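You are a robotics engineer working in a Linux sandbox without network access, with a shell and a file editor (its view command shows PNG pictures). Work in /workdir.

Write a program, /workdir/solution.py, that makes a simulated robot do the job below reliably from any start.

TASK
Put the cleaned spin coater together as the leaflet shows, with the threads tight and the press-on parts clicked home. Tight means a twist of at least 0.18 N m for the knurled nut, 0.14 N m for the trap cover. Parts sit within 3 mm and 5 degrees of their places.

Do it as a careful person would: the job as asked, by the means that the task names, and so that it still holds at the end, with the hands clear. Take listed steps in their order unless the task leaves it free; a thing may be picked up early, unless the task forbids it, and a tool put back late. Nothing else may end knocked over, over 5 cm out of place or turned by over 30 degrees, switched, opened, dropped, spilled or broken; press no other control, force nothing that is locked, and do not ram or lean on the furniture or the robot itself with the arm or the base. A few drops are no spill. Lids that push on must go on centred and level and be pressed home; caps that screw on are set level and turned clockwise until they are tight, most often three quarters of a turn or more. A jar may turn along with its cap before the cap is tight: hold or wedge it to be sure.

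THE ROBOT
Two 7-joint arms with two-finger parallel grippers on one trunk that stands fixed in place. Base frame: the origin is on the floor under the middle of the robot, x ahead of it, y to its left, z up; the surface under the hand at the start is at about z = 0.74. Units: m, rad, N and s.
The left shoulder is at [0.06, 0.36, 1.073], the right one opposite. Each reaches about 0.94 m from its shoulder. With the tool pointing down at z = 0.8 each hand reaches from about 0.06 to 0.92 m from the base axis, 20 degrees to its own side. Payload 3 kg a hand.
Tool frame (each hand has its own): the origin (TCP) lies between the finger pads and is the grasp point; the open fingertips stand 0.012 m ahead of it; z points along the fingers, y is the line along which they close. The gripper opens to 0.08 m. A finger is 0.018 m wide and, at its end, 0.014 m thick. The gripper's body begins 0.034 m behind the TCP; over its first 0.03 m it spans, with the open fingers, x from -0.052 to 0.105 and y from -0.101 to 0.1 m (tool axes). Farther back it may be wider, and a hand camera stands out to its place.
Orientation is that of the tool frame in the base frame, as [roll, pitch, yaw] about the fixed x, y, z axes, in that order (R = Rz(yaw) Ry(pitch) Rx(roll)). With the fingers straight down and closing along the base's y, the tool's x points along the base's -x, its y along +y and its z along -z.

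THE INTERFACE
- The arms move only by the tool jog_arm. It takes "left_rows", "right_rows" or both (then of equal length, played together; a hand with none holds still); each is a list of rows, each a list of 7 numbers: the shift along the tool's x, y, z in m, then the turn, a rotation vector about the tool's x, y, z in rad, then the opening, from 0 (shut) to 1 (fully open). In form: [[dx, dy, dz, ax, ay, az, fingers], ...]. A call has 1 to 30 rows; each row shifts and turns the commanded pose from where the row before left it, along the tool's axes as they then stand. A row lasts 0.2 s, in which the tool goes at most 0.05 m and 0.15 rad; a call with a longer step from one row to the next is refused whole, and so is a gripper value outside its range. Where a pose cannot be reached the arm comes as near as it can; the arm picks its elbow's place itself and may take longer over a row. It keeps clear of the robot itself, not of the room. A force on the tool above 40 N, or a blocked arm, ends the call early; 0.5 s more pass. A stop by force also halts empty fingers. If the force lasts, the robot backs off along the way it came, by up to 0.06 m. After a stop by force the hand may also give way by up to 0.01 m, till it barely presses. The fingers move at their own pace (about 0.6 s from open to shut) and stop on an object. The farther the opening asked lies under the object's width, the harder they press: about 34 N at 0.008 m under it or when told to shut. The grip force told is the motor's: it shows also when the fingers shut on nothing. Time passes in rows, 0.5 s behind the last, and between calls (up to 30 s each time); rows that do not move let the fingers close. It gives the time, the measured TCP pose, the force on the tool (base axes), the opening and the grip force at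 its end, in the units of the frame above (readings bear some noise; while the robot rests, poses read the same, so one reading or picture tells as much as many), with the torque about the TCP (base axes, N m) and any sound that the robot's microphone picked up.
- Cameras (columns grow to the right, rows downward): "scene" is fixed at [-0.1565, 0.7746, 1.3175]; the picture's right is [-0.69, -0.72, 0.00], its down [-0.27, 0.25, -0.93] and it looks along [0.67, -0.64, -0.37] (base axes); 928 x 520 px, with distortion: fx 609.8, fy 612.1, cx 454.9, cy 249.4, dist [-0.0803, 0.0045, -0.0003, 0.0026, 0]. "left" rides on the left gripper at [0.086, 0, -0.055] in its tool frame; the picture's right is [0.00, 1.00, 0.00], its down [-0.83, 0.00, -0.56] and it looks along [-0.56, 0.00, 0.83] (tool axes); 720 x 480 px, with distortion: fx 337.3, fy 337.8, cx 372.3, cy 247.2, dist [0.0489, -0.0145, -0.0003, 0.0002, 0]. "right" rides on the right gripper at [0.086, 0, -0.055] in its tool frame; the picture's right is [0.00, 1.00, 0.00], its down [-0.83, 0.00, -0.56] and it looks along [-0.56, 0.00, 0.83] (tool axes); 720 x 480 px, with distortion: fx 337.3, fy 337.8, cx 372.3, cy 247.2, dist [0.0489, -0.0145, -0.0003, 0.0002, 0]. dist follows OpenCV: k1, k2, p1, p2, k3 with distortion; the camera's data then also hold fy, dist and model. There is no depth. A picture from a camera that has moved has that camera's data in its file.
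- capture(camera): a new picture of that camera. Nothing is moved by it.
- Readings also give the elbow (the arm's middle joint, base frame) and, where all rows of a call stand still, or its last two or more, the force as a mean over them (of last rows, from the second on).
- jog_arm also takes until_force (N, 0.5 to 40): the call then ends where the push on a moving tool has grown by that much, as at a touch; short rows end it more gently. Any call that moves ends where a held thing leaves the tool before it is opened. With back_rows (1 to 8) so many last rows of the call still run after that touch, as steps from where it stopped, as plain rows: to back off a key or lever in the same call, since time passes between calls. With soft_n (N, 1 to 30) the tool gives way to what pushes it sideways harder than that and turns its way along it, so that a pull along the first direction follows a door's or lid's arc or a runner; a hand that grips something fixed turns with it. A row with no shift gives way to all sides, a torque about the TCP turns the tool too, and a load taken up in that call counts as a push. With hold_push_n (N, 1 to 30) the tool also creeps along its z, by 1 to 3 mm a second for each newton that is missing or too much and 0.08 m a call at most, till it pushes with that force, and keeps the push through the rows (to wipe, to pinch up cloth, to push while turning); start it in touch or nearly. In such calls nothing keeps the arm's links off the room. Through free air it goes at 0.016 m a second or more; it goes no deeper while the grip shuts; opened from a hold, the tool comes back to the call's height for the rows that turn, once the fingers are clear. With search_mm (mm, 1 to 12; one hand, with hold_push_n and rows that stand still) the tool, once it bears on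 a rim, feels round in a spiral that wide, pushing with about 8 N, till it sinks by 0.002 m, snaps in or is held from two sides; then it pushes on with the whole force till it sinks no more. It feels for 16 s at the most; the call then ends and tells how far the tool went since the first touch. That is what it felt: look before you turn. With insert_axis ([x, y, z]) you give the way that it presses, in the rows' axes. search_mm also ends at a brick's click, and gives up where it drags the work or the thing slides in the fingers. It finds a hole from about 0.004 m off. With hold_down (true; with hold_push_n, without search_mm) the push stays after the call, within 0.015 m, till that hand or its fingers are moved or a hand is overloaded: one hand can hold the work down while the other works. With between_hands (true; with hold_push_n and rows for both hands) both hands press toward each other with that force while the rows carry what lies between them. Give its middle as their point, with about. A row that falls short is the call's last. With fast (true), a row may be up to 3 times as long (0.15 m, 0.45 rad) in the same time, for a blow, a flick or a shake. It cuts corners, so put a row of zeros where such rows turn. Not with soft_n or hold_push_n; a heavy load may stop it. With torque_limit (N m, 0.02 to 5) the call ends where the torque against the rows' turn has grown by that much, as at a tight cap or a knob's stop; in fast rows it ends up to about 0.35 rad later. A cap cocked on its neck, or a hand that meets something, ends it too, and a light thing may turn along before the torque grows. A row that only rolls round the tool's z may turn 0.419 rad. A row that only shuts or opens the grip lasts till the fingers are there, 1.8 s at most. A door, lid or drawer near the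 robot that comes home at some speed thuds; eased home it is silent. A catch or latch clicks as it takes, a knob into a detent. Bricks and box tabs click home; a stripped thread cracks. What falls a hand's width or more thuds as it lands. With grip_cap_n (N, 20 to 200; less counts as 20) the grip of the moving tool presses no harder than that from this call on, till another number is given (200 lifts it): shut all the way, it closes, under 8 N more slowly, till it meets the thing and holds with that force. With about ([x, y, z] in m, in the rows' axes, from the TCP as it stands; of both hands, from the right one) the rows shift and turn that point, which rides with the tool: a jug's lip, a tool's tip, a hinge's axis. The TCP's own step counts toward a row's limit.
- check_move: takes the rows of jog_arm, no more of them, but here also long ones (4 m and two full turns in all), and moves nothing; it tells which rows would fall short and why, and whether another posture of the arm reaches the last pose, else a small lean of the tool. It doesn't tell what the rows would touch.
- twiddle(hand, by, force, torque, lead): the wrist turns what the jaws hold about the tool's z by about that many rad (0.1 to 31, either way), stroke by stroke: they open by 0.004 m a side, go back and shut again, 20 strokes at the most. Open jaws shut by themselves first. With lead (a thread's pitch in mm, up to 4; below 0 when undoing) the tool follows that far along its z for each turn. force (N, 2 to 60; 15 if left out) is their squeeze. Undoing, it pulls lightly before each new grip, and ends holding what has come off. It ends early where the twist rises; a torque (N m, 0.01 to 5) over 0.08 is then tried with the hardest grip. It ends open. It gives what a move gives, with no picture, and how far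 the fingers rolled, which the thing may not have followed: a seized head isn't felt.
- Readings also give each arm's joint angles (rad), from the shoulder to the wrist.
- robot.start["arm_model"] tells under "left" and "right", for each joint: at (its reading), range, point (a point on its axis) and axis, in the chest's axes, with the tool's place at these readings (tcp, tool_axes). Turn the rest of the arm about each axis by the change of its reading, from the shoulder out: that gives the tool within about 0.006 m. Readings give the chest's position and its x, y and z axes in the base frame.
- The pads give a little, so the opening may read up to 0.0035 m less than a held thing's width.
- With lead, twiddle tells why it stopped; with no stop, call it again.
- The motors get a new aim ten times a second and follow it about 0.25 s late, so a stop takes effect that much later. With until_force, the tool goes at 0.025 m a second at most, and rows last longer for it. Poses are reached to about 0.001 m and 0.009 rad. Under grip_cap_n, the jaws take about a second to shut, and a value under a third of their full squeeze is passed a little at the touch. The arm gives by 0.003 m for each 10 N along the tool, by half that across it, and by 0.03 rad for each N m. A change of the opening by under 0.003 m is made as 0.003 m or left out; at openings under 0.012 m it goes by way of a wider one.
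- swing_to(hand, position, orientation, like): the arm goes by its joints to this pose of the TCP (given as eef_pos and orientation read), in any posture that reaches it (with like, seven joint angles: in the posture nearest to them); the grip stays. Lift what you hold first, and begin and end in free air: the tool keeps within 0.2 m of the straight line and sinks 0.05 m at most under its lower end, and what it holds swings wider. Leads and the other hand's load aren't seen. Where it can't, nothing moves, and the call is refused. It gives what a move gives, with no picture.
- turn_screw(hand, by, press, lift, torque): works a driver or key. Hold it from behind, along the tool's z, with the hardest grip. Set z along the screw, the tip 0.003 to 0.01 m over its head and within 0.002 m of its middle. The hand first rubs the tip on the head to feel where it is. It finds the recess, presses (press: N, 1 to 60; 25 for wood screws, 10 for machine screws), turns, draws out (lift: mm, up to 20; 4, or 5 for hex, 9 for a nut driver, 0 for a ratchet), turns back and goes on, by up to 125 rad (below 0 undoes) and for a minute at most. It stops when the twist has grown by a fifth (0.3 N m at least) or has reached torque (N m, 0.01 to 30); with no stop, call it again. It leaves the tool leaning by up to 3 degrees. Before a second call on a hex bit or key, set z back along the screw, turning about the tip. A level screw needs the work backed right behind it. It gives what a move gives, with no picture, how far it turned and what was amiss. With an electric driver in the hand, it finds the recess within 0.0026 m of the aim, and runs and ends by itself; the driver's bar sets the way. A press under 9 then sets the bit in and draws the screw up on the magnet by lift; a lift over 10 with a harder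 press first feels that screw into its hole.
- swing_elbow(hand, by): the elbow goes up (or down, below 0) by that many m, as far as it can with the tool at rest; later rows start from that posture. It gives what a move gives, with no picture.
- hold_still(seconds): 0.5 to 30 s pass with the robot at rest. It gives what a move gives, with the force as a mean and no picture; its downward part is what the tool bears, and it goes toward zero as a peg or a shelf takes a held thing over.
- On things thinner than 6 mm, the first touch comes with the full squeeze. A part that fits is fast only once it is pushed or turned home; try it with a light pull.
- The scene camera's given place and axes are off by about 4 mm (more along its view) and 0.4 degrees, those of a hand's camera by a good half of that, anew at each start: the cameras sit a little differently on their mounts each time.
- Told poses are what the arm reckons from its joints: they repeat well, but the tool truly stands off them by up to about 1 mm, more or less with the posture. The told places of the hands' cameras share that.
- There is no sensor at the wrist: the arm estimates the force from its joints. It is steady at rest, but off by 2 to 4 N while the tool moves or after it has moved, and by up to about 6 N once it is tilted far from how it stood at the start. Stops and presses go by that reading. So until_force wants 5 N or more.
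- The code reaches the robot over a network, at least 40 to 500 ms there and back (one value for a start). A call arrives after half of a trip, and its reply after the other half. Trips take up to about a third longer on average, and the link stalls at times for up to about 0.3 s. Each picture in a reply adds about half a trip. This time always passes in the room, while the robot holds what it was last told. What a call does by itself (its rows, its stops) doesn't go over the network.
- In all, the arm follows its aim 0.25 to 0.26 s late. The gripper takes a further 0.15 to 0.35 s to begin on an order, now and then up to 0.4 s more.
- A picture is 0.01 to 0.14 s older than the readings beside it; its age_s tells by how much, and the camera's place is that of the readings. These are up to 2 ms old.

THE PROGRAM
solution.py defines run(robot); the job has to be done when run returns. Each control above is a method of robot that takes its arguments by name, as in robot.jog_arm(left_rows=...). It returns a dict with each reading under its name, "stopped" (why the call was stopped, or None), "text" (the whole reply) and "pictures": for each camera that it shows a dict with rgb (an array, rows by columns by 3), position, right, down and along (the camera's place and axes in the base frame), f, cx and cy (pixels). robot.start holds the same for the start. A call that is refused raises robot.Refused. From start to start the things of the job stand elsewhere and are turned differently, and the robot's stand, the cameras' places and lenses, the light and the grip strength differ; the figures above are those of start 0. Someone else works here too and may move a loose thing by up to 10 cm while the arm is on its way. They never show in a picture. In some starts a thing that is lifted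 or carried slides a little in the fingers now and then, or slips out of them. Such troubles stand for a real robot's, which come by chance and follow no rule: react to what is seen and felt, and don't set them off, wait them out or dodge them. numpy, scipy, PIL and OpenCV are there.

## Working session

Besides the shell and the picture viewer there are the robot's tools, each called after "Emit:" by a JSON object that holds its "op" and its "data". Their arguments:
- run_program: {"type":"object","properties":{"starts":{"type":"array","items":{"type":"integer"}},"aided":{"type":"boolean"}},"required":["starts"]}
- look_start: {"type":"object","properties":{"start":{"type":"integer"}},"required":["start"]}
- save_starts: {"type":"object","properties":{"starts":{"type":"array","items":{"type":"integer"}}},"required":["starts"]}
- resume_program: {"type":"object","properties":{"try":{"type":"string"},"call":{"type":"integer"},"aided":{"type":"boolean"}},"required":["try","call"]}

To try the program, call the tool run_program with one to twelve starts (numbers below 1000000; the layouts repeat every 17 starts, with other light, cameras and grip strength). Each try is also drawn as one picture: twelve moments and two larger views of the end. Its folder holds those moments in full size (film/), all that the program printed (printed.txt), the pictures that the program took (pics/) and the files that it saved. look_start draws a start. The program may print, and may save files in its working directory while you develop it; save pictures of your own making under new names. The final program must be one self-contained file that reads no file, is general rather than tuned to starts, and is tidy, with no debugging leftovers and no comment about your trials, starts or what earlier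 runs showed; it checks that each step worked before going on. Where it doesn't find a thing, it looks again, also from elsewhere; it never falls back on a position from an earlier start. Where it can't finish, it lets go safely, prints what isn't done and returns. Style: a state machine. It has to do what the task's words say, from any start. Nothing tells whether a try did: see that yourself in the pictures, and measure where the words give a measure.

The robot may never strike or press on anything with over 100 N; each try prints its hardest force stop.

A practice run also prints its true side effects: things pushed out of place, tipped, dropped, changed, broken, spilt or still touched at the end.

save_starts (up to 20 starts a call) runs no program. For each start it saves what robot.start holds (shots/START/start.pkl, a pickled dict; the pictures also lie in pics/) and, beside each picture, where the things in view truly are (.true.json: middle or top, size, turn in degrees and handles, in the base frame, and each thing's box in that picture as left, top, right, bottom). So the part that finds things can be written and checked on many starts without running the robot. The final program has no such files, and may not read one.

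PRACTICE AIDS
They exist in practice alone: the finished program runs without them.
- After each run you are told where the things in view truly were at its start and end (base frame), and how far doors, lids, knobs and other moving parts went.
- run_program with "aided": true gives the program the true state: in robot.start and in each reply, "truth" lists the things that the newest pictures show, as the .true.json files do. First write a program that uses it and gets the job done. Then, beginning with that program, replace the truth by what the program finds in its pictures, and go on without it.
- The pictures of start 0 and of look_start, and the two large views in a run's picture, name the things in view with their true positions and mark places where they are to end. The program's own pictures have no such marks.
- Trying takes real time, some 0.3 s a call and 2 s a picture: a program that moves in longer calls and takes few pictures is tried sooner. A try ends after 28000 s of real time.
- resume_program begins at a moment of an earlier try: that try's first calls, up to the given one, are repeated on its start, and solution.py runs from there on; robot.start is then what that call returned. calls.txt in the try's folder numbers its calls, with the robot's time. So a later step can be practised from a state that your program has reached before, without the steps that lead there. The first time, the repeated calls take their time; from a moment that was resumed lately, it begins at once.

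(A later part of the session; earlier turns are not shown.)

View /workdir/tmp/a.png

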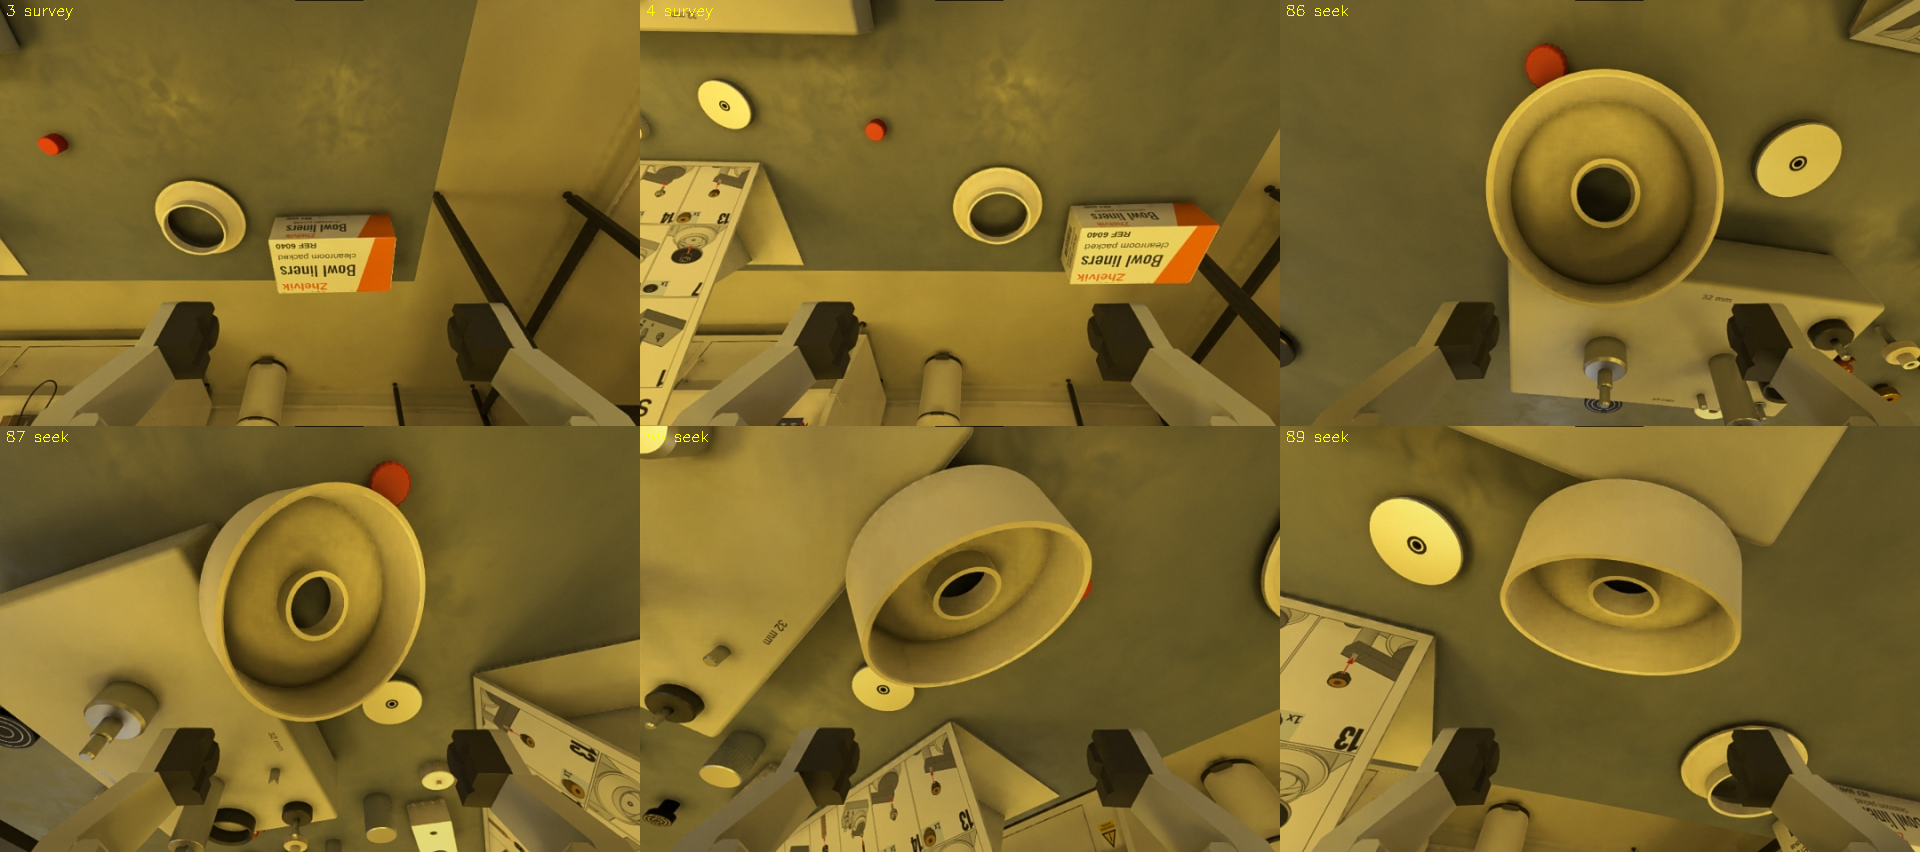

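```bash
cd /workdir && cat src/a_geometry.py src/b_solids.py src/e_vision.py
```

```text
import itertools
from collections import Counter
from dataclasses import dataclass, field, replace
from enum import Enum, auto

import cv2
import numpy as np
from scipy import fft
from scipy.spatial.transform import Rotation

MM = 1e-3
UP = np.array([0.0, 0.0, 1.0])


# --------------------------------------------------------------------------------------
# Frames
# --------------------------------------------------------------------------------------

def turn(vector):
    """Rotation matrix of a rotation vector."""
    return cv2.Rodrigues(np.asarray(vector, float))[0]


def turn_vector(matrix):
    return Rotation.from_matrix(matrix).as_rotvec()


def frame(position=(0, 0, 0), rotation=None):
    pose = np.eye(4)
    pose[:3, 3] = position
    if rotation is not None:
        pose[:3, :3] = rotation
    return pose


def upright(x, y, z, yaw=0.0):
    return frame((x, y, z), turn(yaw * UP))


def shifted(pose, shift):
    return frame(pose[:3, 3] + shift, pose[:3, :3])


def inverse(pose):
    return frame(-pose[:3, 3] @ pose[:3, :3], pose[:3, :3].T)


def carry(pose, points):
    """Points given in the frame `pose`, expressed in its parent frame."""
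    return np.asarray(points) @ pose[:3, :3].T + pose[:3, 3]


def unit(vectors):
    return vectors / np.maximum(np.linalg.norm(vectors, axis=-1, keepdims=True), 1e-12)


def wrap(angle):
    return (angle + np.pi) % (2 * np.pi) - np.pi


def heading(pose):
    return np.arctan2(pose[1, 0], pose[0, 0])


def roll_pitch_yaw(pose):
    yaw = heading(pose)
    rest = turn(-yaw * UP) @ pose[:3, :3]
    return [float(np.arctan2(-rest[1, 2], rest[1, 1])), float(np.arctan2(-rest[2, 0], rest[0, 0])), float(yaw)]


def angle_between(a, b):
    return np.arctan2(np.linalg.norm(np.cross(a, b)), np.dot(a, b))


def turn_onto(a, b):
    """The smallest rotation that takes direction a to direction b."""
    return turn(unit(np.cross(a, b)) * angle_between(a, b))


# --------------------------------------------------------------------------------------
# Solids. They are described in mm and answer in m.
# --------------------------------------------------------------------------------------

def circle(radius, centre):
    """Points and tangents along a level circle."""
    angles = np.linspace(0, 2 * np.pi, int(np.clip(radius / MM * 4, 16, 96)), endpoint=False)
    ring = np.c_[np.cos(angles), np.sin(angles), np.zeros_like(angles)]
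    return centre + radius * ring, np.cross(UP, ring)


def segment(start, end):
    """Points and tangents along a straight edge."""
    count = int(np.clip(np.linalg.norm(end - start) / (1.6 * MM), 2, 50))
    along = (np.arange(count)[:, None] + 0.5) / count
    return start + along * (end - start), np.tile(unit(end - start), (count, 1))


def joined(curves):
    return tuple(np.vstack([np.zeros((0, 3))] + [curve[i] for curve in curves]) for i in (0, 1))


class Turned:
    """A body of revolution about z.

    `section` lists the corners (radius, height) of its cut, counter-clockwise, `rims`
    the circles (radius, height) that show as edges, and `marks` those seen only from near.
    """

    CELL = 0.2 * MM
    MARGIN = 3 * MM
    NEAR = 0.22

    def __init__(self, section, rims=(), marks=(), at=(0, 0)):
        self.section = np.array(section, float) * MM
        self.origin = np.array([*at, 0]) * MM
        self.rims, self.marks = (joined([circle(r * MM, self.origin + h * MM * UP) for r, h in circles])
                                 for circles in (rims, marks))
        self.skin = joined([circle(r, self.origin + h * UP) for r, h in self.section])[0][::3]
        (_, low), (radius, high) = self.section.min(0), self.section.max(0)
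        self.centre = self.origin + (low + high) / 2 * UP
        self.reach = np.hypot(radius, (high - low) / 2)
        self.corner = np.array([0, low - self.MARGIN])
        size = (np.array([radius, high]) + self.MARGIN - self.corner) / self.CELL
        inside = np.zeros(size[::-1].astype(int) + 1, np.uint8)
        cv2.fillPoly(inside, [np.rint((self.section - self.corner) / self.CELL).astype(int)], 1)
        self.table = self.CELL * (cv2.distanceTransform(1 - inside, cv2.DIST_L2, 0)
                                  - cv2.distanceTransform(inside, cv2.DIST_L2, 0))

    def distance(self, points):
        offset = points - self.origin
        cell = (np.c_[np.hypot(offset[:, 0], offset[:, 1]), offset[:, 2]] - self.corner) / self.CELL
        near = np.clip(cell, 0, np.array(self.table.shape[::-1]) - 1)
        column, row = np.rint(near).astype(int).T
        return self.table[row, column] + np.linalg.norm(cell - near, axis=1) * self.CELL

    def edges(self, eye):
        """The rims, and the outline of the outer walls as seen from `eye`."""
        curves = [self.rims] + [self.marks] * bool(np.linalg.norm(eye - self.centre) < self.NEAR)
        x, y, z = eye - self.origin
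        for low, high in zip(self.section, np.roll(self.section, -1, 0)):
            spread, rise = high - low
            cosine = (low[0] * rise + spread * (z - low[1])) / max(rise * np.hypot(x, y), 1e-9)
            if rise > 3 * MM and abs(cosine) < 0.9:
                for angle in np.arctan2(y, x) + np.array([-1, 1]) * np.arccos(cosine):
                    ends = [(r * np.cos(angle), r * np.sin(angle), h) for r, h in (low, high)]
                    curves.append(segment(*(self.origin + ends)))
        return joined(curves)


class Block:
    """A box between two corners, with holes drawn on its top: (x, radius, is square)."""

    def __init__(self, low, high, holes=(), lean=0.0):
        low, high = np.array(low) * MM, np.array(high) * MM
        self.axes = turn((0, lean, 0))
        self.half = (high - low) / 2
        self.centre = self.axes @ (low + high) / 2
        self.reach = np.linalg.norm(self.half)
        corners = np.array(list(itertools.product(*zip(low, high))))
        curves = [segment(a, b) for a, b in itertools.combinations(corners, 2)
                  if np.count_nonzero(a != b) == 1]
        for x, radius, square in holes:
            middle = np.array([x * MM, 0, high[2]])
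            ends = middle + radius * MM * np.array([(1, 1, 0), (-1, 1, 0), (-1, -1, 0), (1, -1, 0)])
            curves += (list(map(segment, ends, np.roll(ends, 1, 0))) if square
                       else [circle(radius * MM, middle)])
        self.rims = tuple(part @ self.axes.T for part in joined(curves))
        self.skin = self.rims[0][::3]

    def distance(self, points):
        beyond = np.abs((points - self.centre) @ self.axes) - self.half
        return np.linalg.norm(np.maximum(beyond, 0), axis=1) + np.minimum(beyond.max(1), 0)

    def edges(self, eye):
        return self.rims


@dataclass
class Body:
    """Some solids at a pose."""

    solids: list
    pose: np.ndarray

    @property
    def centre(self):
        return carry(self.pose, max(self.solids, key=lambda solid: solid.reach).centre)

    @property
    def skin(self):
        """Points on its edges, to stand for it in tests of room."""
        return carry(self.pose, np.vstack([solid.skin for solid in self.solids]))

    @property
    def ground(self):
        """The point under its middle, level with its lowest one."""
        skin = self.skin
        return np.r_[(skin.min(0) + skin.max(0))[:2] / 2, skin[:, 2].min()]

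    def moved(self, motion):
        return Body(self.solids, motion @ self.pose)

    def edges(self, eye):
        """Points and tangents along its edges, hidden ones included."""
        points, tangents = joined([solid.edges(carry(inverse(self.pose), eye)) for solid in self.solids])
        return carry(self.pose, points), tangents @ self.pose[:3, :3].T

    def hides(self, points, eye):
        """For each point, whether the body stands between it and the eye."""
        points, eye = carry(inverse(self.pose), points), carry(inverse(self.pose), eye)
        rays, lengths = unit(eye - points), np.linalg.norm(eye - points, axis=1)
        hidden = np.zeros(len(points), bool)
        for solid in self.solids:
            nearest = ((solid.centre - points) * rays).sum(1)
            chord = solid.reach ** 2 + nearest ** 2 - ((solid.centre - points) ** 2).sum(1)
            chord = np.sqrt(np.maximum(chord, 0))
            travelled = np.maximum(nearest - chord, 0.8 * MM)
            limit = np.minimum(nearest + chord, lengths)
            for step in range(30):
                live = np.flatnonzero((travelled < limit) & ~hidden)
                if not live.size:
                    break
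                gap = solid.distance(points[live] + rays[live] * travelled[live, None])
                hidden[live] = gap < -0.3 * MM
                travelled[live] += np.maximum(gap, (0.6 + 0.1 * step) * MM)
        return hidden


def standing(body):
    """The body, turned as it is, on the level z = 0 and with its middle over the origin."""
    return body.moved(frame(-body.ground))


def clearance(points, bodies, enough=0.03):
    """The least distance from the points to the bodies, counted up to `enough`."""
    least = enough
    for body in bodies:
        local = carry(inverse(body.pose), points)
        for solid in body.solids:
            near = ((local - solid.centre) ** 2).sum(1) < (solid.reach + enough) ** 2
            if near.any():
                least = min(least, solid.distance(local[near]).min())
    return least


# --------------------------------------------------------------------------------------
# Pictures, and models held against their edges
# --------------------------------------------------------------------------------------

class Layer:
    """An image of real values, kept as whole numbers to spare memory."""

    def __init__(self, values, kind=np.int16):
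        self.step = np.float32(max(np.abs(values).max(), 1e-6) / np.iinfo(kind).max)
        self.steps = np.rint(values / self.step).astype(kind)

    @property
    def values(self):
        return self.steps * self.step

    def at(self, pixels):
        """Its values at any array of pixel positions."""
        flat, depth = np.asarray(pixels, np.float32).reshape(-1, 2), self.steps.shape[2:]
        rows = np.pad(flat, ((0, -len(flat) % 512 + 512), (0, 0))).reshape(-1, 512, 2)
        steps = cv2.remap(self.steps, rows, None, cv2.INTER_LINEAR)
        return steps.reshape(-1, *depth)[:len(flat)].reshape(pixels.shape[:-1] + depth) * self.step


def edge_field(image, floor):
    """Per pixel the direction of the edge as (cos, sin) of twice its angle, up to 1 long."""
    across, down = (cv2.Sobel(image, -1, *order, scale=1 / 8) for order in ((1, 0), (0, 1)))
    xx, yy, xy = (cv2.GaussianBlur(cv2.transform(a * b, np.ones((1, 3))), (0, 0), 0.6)
                  for a, b in ((across, across), (down, down), (across, down)))
    strength = np.sqrt(xx + yy) + 1e-6
    return np.dstack([yy - xx, -2 * xy]) / (strength * (strength + floor))[..., None]


def doubled(directions):
    x, y = np.moveaxis(unit(directions), -1, 0)
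    return np.stack([x * x - y * y, 2 * x * y], -1)


def finger_hulls(opening):
    """Corners of convex pieces that cover the fingers, in the tool frame."""
    half = opening / 2 / MM
    levels = [[(x, half + y, z) for x in (-wide, wide) for y in span] for z, wide, span
              in ((12.5, 9.5, (-0.3, 14.5)), (-6.5, 9.5, (-0.3, 18)), (-36, 12, (4, 40)))]
    return [np.array(low + high) * (1, side, 1) * MM
            for low, high in zip(levels, levels[1:]) for side in (-1, 1)]


class View:
    """A picture from a hand's camera, freed of distortion."""

    def __init__(self, picture, arm):
        self.arm = arm
        self.lens = np.array([[picture["f"], 0, picture["cx"]],
                              [0, picture.get("fy", picture["f"]), picture["cy"]], [0, 0, 1]])
        axes = np.transpose([picture["right"], picture["down"], picture["along"]])
        self.told = frame(picture["position"], Rotation.from_matrix(axes).as_matrix())
        self.tool = arm.pose
        rgb = np.asarray(picture["rgb"], np.float32)
        self.size = rgb.shape[1::-1]
        source, _ = cv2.initUndistortRectifyMap(self.lens, np.array(picture.get("dist", np.zeros(5))),
                                                None, self.lens, self.size, cv2.CV_32FC2)
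        image = cv2.GaussianBlur(cv2.remap(rgb, source, None, cv2.INTER_CUBIC), (0, 0), 0.6)
        self.grain = 3 + 2 * float(np.median(np.linalg.norm(np.diff(image, axis=1), axis=2)))
        usable = ((source > 0) & (source < np.array(self.size) - 1)).all(2).astype(np.uint8)
        for hull in finger_hulls(arm.opening):
            corners = self.project(carry(self.tool, hull))
            cv2.fillConvexPoly(usable, cv2.convexHull(np.rint(corners).astype(np.int32)), 0)
        usable = cv2.erode(usable, np.ones((5, 5)), borderValue=0)
        self.image, self.usable = Layer(image), Layer(usable, np.uint8)
        self.field = Layer(edge_field(image, self.grain) * usable[..., None])

    @property
    def pose(self):
        return self.told @ self.arm.mount

    @property
    def eye(self):
        return self.pose[:3, 3]

    def pixels(self, seen):
        """Pixel positions of points given in the camera's frame."""
        return seen @ self.lens[:2].T / np.maximum(seen[..., 2:], 5 * MM)

    def project(self, points):
        return self.pixels(carry(inverse(self.pose), points))

    def shows(self, points, others=()):
        """Which of the points lie in the picture with nothing in front of them."""
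        shown = self.usable.at(self.project(points)) > 0.99
        shown &= carry(inverse(self.pose), points)[:, 2] > 0.01
        for body in others:
            shown[shown] = ~body.hides(points[shown], self.eye)
        return shown

    def tint(self, body):
        """How much lighter and how much redder than its surroundings the body looks."""
        pixels = self.project(body.edges(self.eye)[0])
        middle = (pixels.min(0) + pixels.max(0)) / 2
        inside, around = np.zeros((2, *self.size[::-1]), np.uint8)
        cv2.fillConvexPoly(inside, cv2.convexHull(np.rint(0.8 * pixels + 0.2 * middle).astype(np.int32)), 1)
        cv2.circle(around, np.rint(middle).astype(int), int(1.5 * np.abs(pixels - middle).max() + 25), 1, -1)
        if not (inside.any() and (around > inside).any()):
            return 0.0, 0.0
        own, other = (np.median(self.image.steps[mask > 0], axis=0) * self.image.step + 2
                      for mask in (inside, around > inside))
        red, green, _ = np.log(np.maximum(own, 1) / np.maximum(other, 1))
        return green, red - green


class Sight:
    """The edges of some bodies that one view shows."""

    def __init__(self, view, bodies, others=()):
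        self.view = view
        points, tangents = joined([body.edges(view.eye) for body in bodies])
        shown = view.shows(points, [*bodies, *others])
        self.points, self.tangents = points[shown], tangents[shown]

    def trace(self, motions):
        """The edges' pixels and directions after one motion of the bodies, or each of many."""
        seen = np.swapaxes(inverse(self.view.pose) @ motions, -1, -2)
        pixels, ahead = (self.view.pixels(points @ seen[..., :3, :3] + seen[..., 3:, :3])
                         for points in (self.points, self.points + 0.1 * MM * self.tangents))
        return pixels, ahead - pixels

    def agreement(self, motions):
        """For each motion, how much the picture bears the edges out, summed over their points."""
        sums = []
        for some in np.array_split(motions, len(motions) * len(self.points) // 60000 + 1):
            pixels, directions = self.trace(some)
            aligned = (self.view.field.at(pixels) * doubled(directions)).sum(-1)
            sums.append(np.maximum(aligned, -0.1).sum(-1))
        return np.concatenate(sums)

    def matches(self, motion, reach):
        """For each point the picture's edge nearby: its pixel, its normal and a weight."""
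        pixels, directions = self.trace(motion)
        normals = unit(directions)[:, ::-1] * (1, -1)
        steps = np.arange(-reach - 0.75, reach + 0.76, 0.25)
        strip = self.view.image.at(pixels[:, None] + steps[:, None] * normals[:, None])
        slope = np.linalg.norm(strip[:, 4:] - strip[:, :-4], axis=2)
        before, here, after = slope[:, :-2], slope[:, 1:-1], slope[:, 2:]
        offsets = steps[3:-3] + 0.125 * (after - before) / np.maximum(2 * here - before - after, 1e-3)
        merit = here / (here + self.view.grain) * ((here >= before) & (here > after))
        best = np.arange(len(pixels)), (merit * np.exp(-0.5 * (steps[3:-3] / reach) ** 2)).argmax(1)
        found = pixels + np.clip(offsets[best], -reach, reach)[:, None] * normals
        aligned = (self.view.field.at(found) * doubled(directions)).sum(1)
        return found, normals, np.maximum(aligned, 0) * (merit[best] > 0)


def support(sights, motion=np.eye(4)):
    """The share of the visible edges that the pictures bear out."""
    count = sum(len(sight.points) for sight in sights)
    return sum(sight.agreement(motion[None])[0] for sight in sights) / max(count, 30)


def fit(sights, motion, spreads, reaches=(2.5, 1.5, 1.25)):
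    """Adjusts some values until the edges lie on those in the pictures.

    motion(values, sight) moves the sight's edges; `spreads` tells how far each value may be
    expected to lie from zero.
    """
    scaled = np.zeros(len(spreads))
    for reach in reaches if sights else ():
        matches = [sight.matches(motion(scaled * spreads, sight), reach) for sight in sights]
        trust = np.concatenate([weight for _, _, weight in matches])

        def misses(trial):
            return np.concatenate([((sight.trace(motion(trial * spreads, sight))[0] - found) * normals).sum(1)
                                   for sight, (found, normals, _) in zip(sights, matches)])

        miss = misses(scaled)
        slope = np.transpose([(misses(scaled + 0.01 * row) - miss) / 0.01 for row in np.eye(len(scaled))])
        step = np.zeros_like(scaled)
        for _ in range(8):
            weighted = slope.T * trust / (1 + ((miss + slope @ step) / (0.4 * reach)) ** 2)
            step = -np.linalg.solve(weighted @ slope + 4 * np.eye(len(step)), weighted @ miss + 4 * scaled)
        scaled = scaled + step
    return scaled * spreads


def about(pivot, changes):
    """The motions that shift along and turn about the pivot's axes by six values each."""
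    motions = np.tile(np.eye(4), (*changes.shape[:-1], 1, 1))
    motions[..., :3, :3] = Rotation.from_rotvec(changes[..., 3:]).as_matrix()
    motions[..., :3, 3] = changes[..., :3]
    return pivot @ motions @ inverse(pivot)


def freedom(x=0.0, y=0.0, z=0.0, roll=0.0, pitch=0.0, yaw=0.0):
    """Six values for `about`, of shifts in mm and turns in degrees."""
    return np.r_[np.array([x, y, z]) * MM, np.radians([roll, pitch, yaw])]


def sights_of(views, bodies, others=()):
    return [sight for sight in (Sight(view, bodies, others) for view in views) if len(sight.points) > 5]


def trials(sights, pivot, spans):
    """Motions about the pivot that cover the spans finely enough for these sights."""
    pace = min(np.linalg.norm(sight.view.eye - pivot[:3, 3]) for sight in sights) / 170
    lever = max(np.linalg.norm(sight.points - pivot[:3, 3], axis=1).mean() for sight in sights)
    counts = np.minimum(np.ceil(spans * np.repeat([1, lever], 3) / pace), 14).astype(int)
    grid = itertools.product(*(np.linspace(-span, span, 2 * n + 1) for span, n in zip(spans, counts)))
    return about(pivot, np.array(list(grid)))


def evidence(sights, motions):
    """For each motion, what speaks for the edges: those borne out count for it, the others against."""
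    return sum(sight.agreement(motions) - 0.3 * len(sight.points) for sight in sights)


def settle(views, bodies, others, spreads, spans=None, pivot=None):
    """The motion that brings the bodies onto their edges in the views, and its support.

    All motions within `spans` are tried first; the best one is then refined.
    """
    pivot = frame(bodies[0].centre) if pivot is None else pivot
    sights, rough = sights_of(views, bodies, others), np.eye(4)
    if sights and spans is not None:
        motions = trials(sights, pivot, spans)
        rough = motions[evidence(sights, motions).argmax()]
        pivot = rough @ pivot
        sights = sights_of(views, [body.moved(rough) for body in bodies], others)
    fine = about(pivot, fit(sights, lambda change, _: about(pivot, change), spreads))
    return fine @ rough, support(sights, fine)


def fit_camera(arm, views, body):
    """Finds how the arm's camera really sits from its views of a known body."""
    spreads = np.r_[freedom(3, 3, 0.1, yaw=1), freedom(2, 2, 3, 0.25, 0.25, 0.25)]
    for _ in range(2):
        pivot = frame(body.centre)
        values = fit(sights_of(views, [body]),
                     lambda trial, sight: inverse(about(sight.view.pose, trial[6:])) @ about(pivot, trial[:6]),
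                     spreads, (6, 4, 2.5, 1.5, 1.25))
        arm.mount = arm.mount @ about(np.eye(4), values[6:])
        body = body.moved(about(pivot, values[:6]))
    return body, support(sights_of(views, [body]))
```

```bash
cd /workdir && cat src/f_finder.py; cat tmp/rp.py tmp/t2.py
```

```text
# --------------------------------------------------------------------------------------
# Finding things on the table
# --------------------------------------------------------------------------------------

ROUGHLY = freedom(5, 5, yaw=3)


def level_edges(view, known=()):
    """Per pixel, weighted: the edge's direction were it level (angle doubled), its strength, and 1.

    Known bodies are left out.
    """
    usable = view.usable.steps.copy()
    for body in known:
        for solid in body.solids:
            seen = carry(inverse(view.pose) @ body.pose, solid.skin)
            if (ahead := seen[:, 2] > 0.01).any():
                outline = cv2.convexHull(np.rint(view.pixels(seen[ahead])).astype(np.int32))
                cv2.polylines(cv2.fillConvexPoly(usable, outline, 0), [outline], True, 0, 7)
    pixels = np.dstack([*np.meshgrid(*map(np.arange, view.size)), np.ones(view.size[::-1])]).astype(np.float32)
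    field = view.field.values
    angle, strength = np.arctan2(field[..., 1], field[..., 0]) / 2, np.linalg.norm(field, axis=2)
    normal = np.dstack([-np.sin(angle), np.cos(angle)])
    across = cv2.transform(np.dstack([normal, -(normal * pixels[..., :2]).sum(2)]), view.pose[:2, :3] @ view.lens.T)
    rays = unit(cv2.transform(pixels, view.pose[:3, :3] @ np.linalg.inv(view.lens)))
    weight = (usable > 0) * np.clip((-rays[..., 2] - 0.35) / 0.4, 0, 1)
    layer = np.dstack([-doubled(across) * strength[..., None], strength ** 2, np.ones_like(strength)])
    return Layer(layer * weight[..., None], np.int8)


class Sweep:
    """The edges of many views laid over one another on level planes.

    An edge shows sharply on the plane at its own height and washes out on all others.
    """

    CELL, LEVEL = 1.25 * MM, 2 * MM
    CORNER, SIZE = np.array([0.1, -0.9]), (896, 1536)

    def __init__(self, views, known=()):
        self.layers = [(view, level_edges(view, known)) for view in views]
        self.levels = {}

    def plane(self, height):
        """The mean of the views' layers on the plane at this height over the table."""
        to_room = np.array([[self.CELL, 0, self.CORNER[0]], [0, self.CELL, self.CORNER[1]],
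                            [0, 0, TABLE + height], [0, 0, 1]])
        total = np.zeros((*self.SIZE[::-1], 4), np.float32)
        for view, layer in self.layers:
            total += cv2.warpPerspective(layer.values, view.lens @ inverse(view.pose)[:3] @ to_room, self.SIZE,
                                         flags=cv2.INTER_LINEAR | cv2.WARP_INVERSE_MAP)
        return total[..., :3] / (total[..., 3:] + 0.5)

    def spectrum(self, level, shrink):
        if (level, shrink) not in self.levels:
            mean = cv2.resize(self.plane(level * self.LEVEL), None, None, 1 / shrink, 1 / shrink,
                              cv2.INTER_AREA)
            self.levels[level, shrink] = Layer(mean[..., :2], np.int8)
        return fft.fft2(self.levels[level, shrink].values.view(np.complex64)[..., 0])

    def scores(self, edges, yaw, shrink):
        """For every place of their origin, how well these level edges are borne out."""
        points, tangents = (vectors @ turn(yaw * UP).T for vectors in edges)
        cells = np.rint(points[:, :2] / (self.CELL * shrink)).astype(int)
        levels = np.rint(points[:, 2] / self.LEVEL).astype(int)
        directions = doubled(tangents[:, :2]) @ (1, 1j) / len(points)
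        total = 0
        for level in np.unique(levels):
            spectrum, here = self.spectrum(level, shrink), levels == level
            kernel = np.zeros_like(spectrum)
            np.add.at(kernel, (cells[here, 1], cells[here, 0]), directions[here])
            spectrum *= fft.fft2(kernel, overwrite_x=True).conj()
            total += spectrum
        return fft.ifft2(total).real

    def spot(self, solids, sweep_angle=0.0, count=8, absent=()):
        """The likeliest places of solids that stand on the table, turned within `sweep_angle`.

        The edges of the solids in `absent` count against a place.
        """
        body, eye = Body(solids, np.eye(4)), 100 * UP
        points, tangents = body.edges(eye)
        keep = (np.abs(tangents[:, 2]) < 0.3) & ~body.hides(points, eye)
        radius = np.linalg.norm(points[keep, :2], axis=1).max()
        shrink = 1 if not sweep_angle else 2 if radius < 0.125 else 4
        best, best_yaw = -np.inf, np.float32(0)
        for yaw in np.arange(0, sweep_angle + 1e-6, 1.5 * self.CELL * shrink / radius):
            score = self.scores((points[keep], tangents[keep]), yaw, shrink)
            for solid in absent:
                score -= 0.6 * np.maximum(self.scores(solid.rims, yaw, shrink), 0)
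            best, best_yaw = np.maximum(score, best), np.where(score > best, np.float32(yaw), best_yaw)
        return [Body(solids, upright(*place, TABLE, best_yaw[index]))
                for place, index in self.peaks(best, max(radius / 3, 12 * MM), count)]

    def strays(self, floor, area, size, near, count):
        """The places on a floor where edges crowd as on a thing of that size, those near some points first.

        area(places) tells which places belong to the floor.
        """
        crowding = cv2.GaussianBlur(self.plane(floor + 10 * MM)[..., 2], (0, 0), max(size / 4, 6 * MM) / self.CELL)
        places = self.CORNER + self.CELL * np.dstack(np.meshgrid(*map(np.arange, self.SIZE))).astype(np.float32)
        inside, distances = area(places), np.inf
        for point in near:
            distances = np.minimum(distances, np.linalg.norm(places - point[:2], axis=2))
        scores = (crowding - np.median(crowding[inside])) * inside / np.maximum(distances / 0.12, 1) ** 1.5
        return [np.array([*place, TABLE + floor]) for place, _ in self.peaks(scores, max(size / 2, 18 * MM), count)]

    def peaks(self, scores, apart, count):
        """The places and the indices of the highest scores that lie so far apart."""
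        cell = self.CELL * self.SIZE[1] / len(scores)
        scores = scores * (scores >= cv2.dilate(scores, np.ones((5, 5))))
        for _ in range(count):
            row, column = np.unravel_index(scores.argmax(), scores.shape)
            yield self.CORNER + cell * np.array([column, row]) + (cell - self.CELL) / 2, (row, column)
            cv2.circle(scores, (int(column), int(row)), int(apart / cell), 0, -1)


def showing(views, points, others, most):
    """The nearest views that show enough of the points."""
    return sorted((view for view in views if view.shows(points, others).mean() > 0.2),
                  key=lambda view: np.linalg.norm(view.eye - points.mean(0)))[:most]


def examine(views, body, others, spans=None, most=5):
    """The body fitted to the nearest views that show it, its support, and those views."""
    views = showing(views, body.skin, others, most)
    spreads = freedom(3, 3) if spans is None else freedom(3, 3, 3, yaw=2) * (spans > 0)
    motion, share = settle(views, [body], others, spreads, spans, upright(*body.centre, heading(body.pose)))
    return body.moved(motion), share, views


def likeliest(views, bodies, others, least, spans=ROUGHLY, most=6):
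    """Of some guesses the one that the views bear out best, if that is well enough."""
    examined = [examine(views, body, others, spans, most) for body in bodies
                if not any(overlap(body, other) for other in others)]
    body, share, _ = max(examined, key=lambda found: found[1], default=(None, 0, []))
    return body if share > least else None


def find_base(views, sweep):
    guesses = sweep.spot(HOUSING + [solid for solid in FIXTURES if solid.reach > 15 * MM], 2 * np.pi, 3)
    return likeliest(views, [Body(HOUSING + FIXTURES, guess.pose) for guess in guesses], [], 0.3)


def find_surroundings(views, sweep, base):
    """The things on the table that are no parts of the coater."""
    sheets = [Body(LEAFLET, edge.pose @ upright(0, 0, 0, yaw)) for yaw in (0, np.pi)
              for edge in sweep.spot(LEAFLET_FOOT, np.pi, 3, BESIDE_LEAFLET)]
    found = [likeliest(views, sheets, [base], 0.55, freedom(5, 45, yaw=1), 12),
             likeliest(views, sweep.spot(STAND, np.pi, 4), [base], 0.5),
             likeliest(views, sweep.spot(LINER_BOX, np.pi), [base], 0.5)]
    return [body for body in found if body is not None]


def likeness(part, body, share, views):
    """The body's support in the views, less something if it has not the part's colour."""
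    if not views:
        return 0.0
    light, red = np.median([view.tint(body) for view in views], axis=0)
    off = np.array([light - np.clip(light, *part.tint[:2]), red - part.tint[2]]) / (0.45, 0.2)
    return share - min(0.1 * off @ off, 0.4)


def find_upright(views, sweep, parts, bench):
    """Gives each part the free place that suits its shape and colour best, large ones first."""
    offers, others = [], bench.obstacles()
    for part in parts:
        guesses = sweep.spot(part.solids, 2 * np.pi, 4) if part.offsets else sweep.spot(part.solids, count=12)
        if part.offsets:
            guesses += [body.moved(about(frame(body.centre), freedom(yaw=180))) for body in guesses]
        for guess in (body for body in guesses if in_reach(body.centre)):
            body, share, seen = examine(views, guess, others, ROUGHLY if part.offsets else None)
            if share > 0.3 and (merit := likeness(part, body, share, seen)) > 0.3:
                offers.append((merit + 0.25 * np.log(part.radius), part.name, body))
    found = {}
    for _, name, body in sorted(offers, key=lambda offer: -offer[0]):
        if name not in found and not any(overlap(body, other) for other in [bench.base, *found.values()]):
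            raised = any(overlap(body, other) for other in others if other.solids is STAND)
            found[name] = examine(views, body, others, freedom(5, 5, 12))[0] if raised else body
    return found


def likelier(views, bodies, others):
    """Of some fitted guesses the one that explains most edges and supposes fewest that do not show."""
    sights = [sights_of(views, [body], others) for body in bodies]
    shares = np.array([support(its) for its in sights])
    counts = np.array([sum(len(sight.points) for sight in its) for its in sights])
    best = np.argmax(counts * (shares - 0.7 * shares.max()))
    return bodies[best], shares[best]


def end_for_end(part, body):
    middle = frame(carry(body.pose, part.height / 2 * UP), squared(body.pose)[:3, :3])
    return body.moved(about(middle, freedom(pitch=180)))


def find_resting(views, part, spot, others, span):
    """The part as it most likely rests within `span` mm of a spot, on any of its sides; and its likeness."""
    views, fitted = showing(views, circle(12 * MM, spot + 10 * MM * UP)[0], others, 4), []
    for stance in part.stances:
        turning = bool(part.offsets) or lies(stance)
        spans, guesses = freedom(span, span, yaw=10 * turning), []
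        for yaw in np.radians(np.arange(0, 360, 20 if turning else 360)):
            body = Body(part.solids, upright(*spot, yaw) @ stance)
            if sights := sights_of(views, [body], others):
                motions = trials(sights, frame(spot), spans)
                scores = evidence(sights, motions)
                guesses.append((scores.max(), body.moved(motions[scores.argmax()])))
        for _, guess in sorted(guesses, key=lambda guess: -guess[0])[:3]:
            motion, share = settle(views, [guess], others, freedom(3, 3, 0.5, yaw=4 * turning))
            body = guess.moved(motion)
            fitted.append((evidence(sights_of(views, [body], others), np.eye(4)[None]), body, share))
    _, body, share = max(fitted, key=lambda found: found[0], default=(0, None, 0))
    return body, likeness(part, body, share, views) if fitted else 0.0


def find_leads(views, parts, lost, bench, count):
    """The places where these parts may rest, as (part, spot), the likeliest first.

    `lost` tells for some of them where they were last. These may also have fallen on the base's deck.
    """
    leads, others = [], bench.obstacles()
    table = Sweep(views, others) if parts else None
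    for part in parts:
        last, offers = lost.get(part.name), []
        if last is None:
            spots = table.strays(0, in_reach, part.size, [body.ground for body in others], count)
        else:
            deck = Sweep(views, [Body(FIXTURES, bench.base.pose), *others[1:]])
            spots = [last, *table.strays(0, in_reach, part.size, [last], count),
                     *deck.strays(DECK * MM, bench.over_deck, part.size, [last], count // 3)]
        if part.radius > 0.04:
            spots += [body.ground for body in table.spot(part.solids, 2 * np.pi * bool(part.offsets), 2)]
        for spot in spots:
            body, merit = find_resting(views, part, spot, others, 6 + part.size / MM / 8)
            if merit > 0.15:
                offers.append((merit, part, np.r_[body.ground[:2], spot[2]]))
        leads += sorted(offers, key=lambda lead: -lead[0])[:5]
    return [lead[1:] for lead in sorted(leads, key=lambda lead: -lead[0])]


def in_reach(places):
    x, y = places[..., 0], places[..., 1]
    return (x > 0.2) & (np.hypot(x - 0.06, np.abs(y) - 0.36) < 0.88)


def lies(pose):
    """Whether a part at this pose is neither upright nor upside down."""
    return abs(pose[2, 2]) < 0.97


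def stands(pose):
    return pose[2, 2] > 0 and not lies(pose)


def squared(pose):
    """The pose of a turned part; if that lies on its side, rolled till its y is level."""
    along = pose[:3, 2]
    across = unit(np.cross(along, UP))
    return frame(pose[:3, 3], np.transpose([np.cross(across, along), across, along])) if lies(pose) else pose


def overlap(first, second):
    """Whether two bodies share ground, seen from above."""
    hulls = [cv2.convexHull(body.skin[:, :2].astype(np.float32) / MM) for body in (first, second)]
    return cv2.intersectConvexConvex(*hulls)[0] > 20
from dev import *
def load(run):
    meta=pickle.load(open(f'runs/{run}/meta.pkl','rb'))
    fs=sorted((f for f in glob.glob(f'runs/{run}/pics/*.png') if not os.path.basename(f).startswith('000')),key=lambda f:int(os.path.basename(f).split('_')[0]))
    for m,f in zip(meta,fs): m['file']=f
    return meta
def view(m,mount=None):
    p=json.load(open(m['file'][:-4]+'.json')); p['rgb']=cv2.imread(m['file'])[:,:,::-1]
    a=FA(); a.mount=m['mount'] if mount is None else mount; a.opening=m['opening']; a.pose=m['tool']; v=View(p,a); v.name=os.path.basename(m['file']); return v
def bench(m):
    return Bench(Body(HOUSING+FIXTURES,m['base']),[Body({'L':LEAFLET,'S':STAND,'B':LINER_BOX}[k],p) for k,p in m.get('surr',[])],{k:Body(PARTS[k].solids,p) for k,p in m['loose'].items()},dict(m['mounted']))
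def dd(motion,pivot):
    d=inverse(pivot)@motion@pivot; return np.r_[d[:3,3]*1e3,np.degrees(turn_vector(d[:3,:3]))].round(1)
from rp import *
import p1,sys
def job(run,k):
    M=load(run); m=M[k-1]; b,arms,pl=p1.setup(3); j=p1.setup.job; nb=bench(m)
    b.base,b.surroundings,b.loose,b.mounted=nb.base,nb.surroundings,nb.loose,nb.mounted
    j.steps=[p for p in j.steps if p.name not in b.mounted]
    for a in arms:
        P=m['tool'] if a.hand==m['hand'] else park_pose(a.side); (q,),_=a.postures([P])
        a.reading.update({a.hand+'_eef_pos':P[:3,3],a.hand+'_orientation':roll_pitch_yaw(P),a.hand+'_joint angles':q,a.hand+'_opening':m['opening'] if a.hand==m['hand'] else .08})
        if a.hand==m['hand']: j.arm=a
    return j,M
if __name__=='__main__':
    j,M=job('022_start71',220); pl=j.planner; arm=j.arm; part=PARTS['speed knob']; hold=inverse(arm.pose)@j.bench.loose[part.name].pose
    w=pl.placing(arm,part,hold,part.width*MM,j.bench.target(part)); print(w.room,w.posture,w.poses[:,:3,3],pl.overreach(j.steps))
    for h in (0,.01,.03,.06,.09):
        print(h,arm.postures([shifted(w.poses[-1],h*UP)],[w.posture]))
    j,M=job('022_start36',243); pl=j.planner; part=PARTS['syringe head']; body=j.bench.loose.get(part.name)
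    if body is None: j,M=job('022_start36',243); print('no body'); body=Body(part.solids,[m for m in M if m['n']>242 and part.name in m['loose']][0]['loose'][part.name]); j.bench.loose[part.name]=body
    print(body.centre,np.degrees(angle_between(body.pose[:3,2],UP)),[np.degrees(angle_between(s[:3,2],UP)) for s in part.stances])
    print(len(toppled_holds(part,squared(body.pose),False)),len(list(pl.grasps(part,body))),pl.can_take(part,TIGHT),pl.can_take(part,SCANT))
    for shift,shove,after in pl.slides()[1::2]: print(shift,after.overreach(j.steps),after.can_take(part,COMFORTABLE),bool(pl.shoving(shift,shove)))
```

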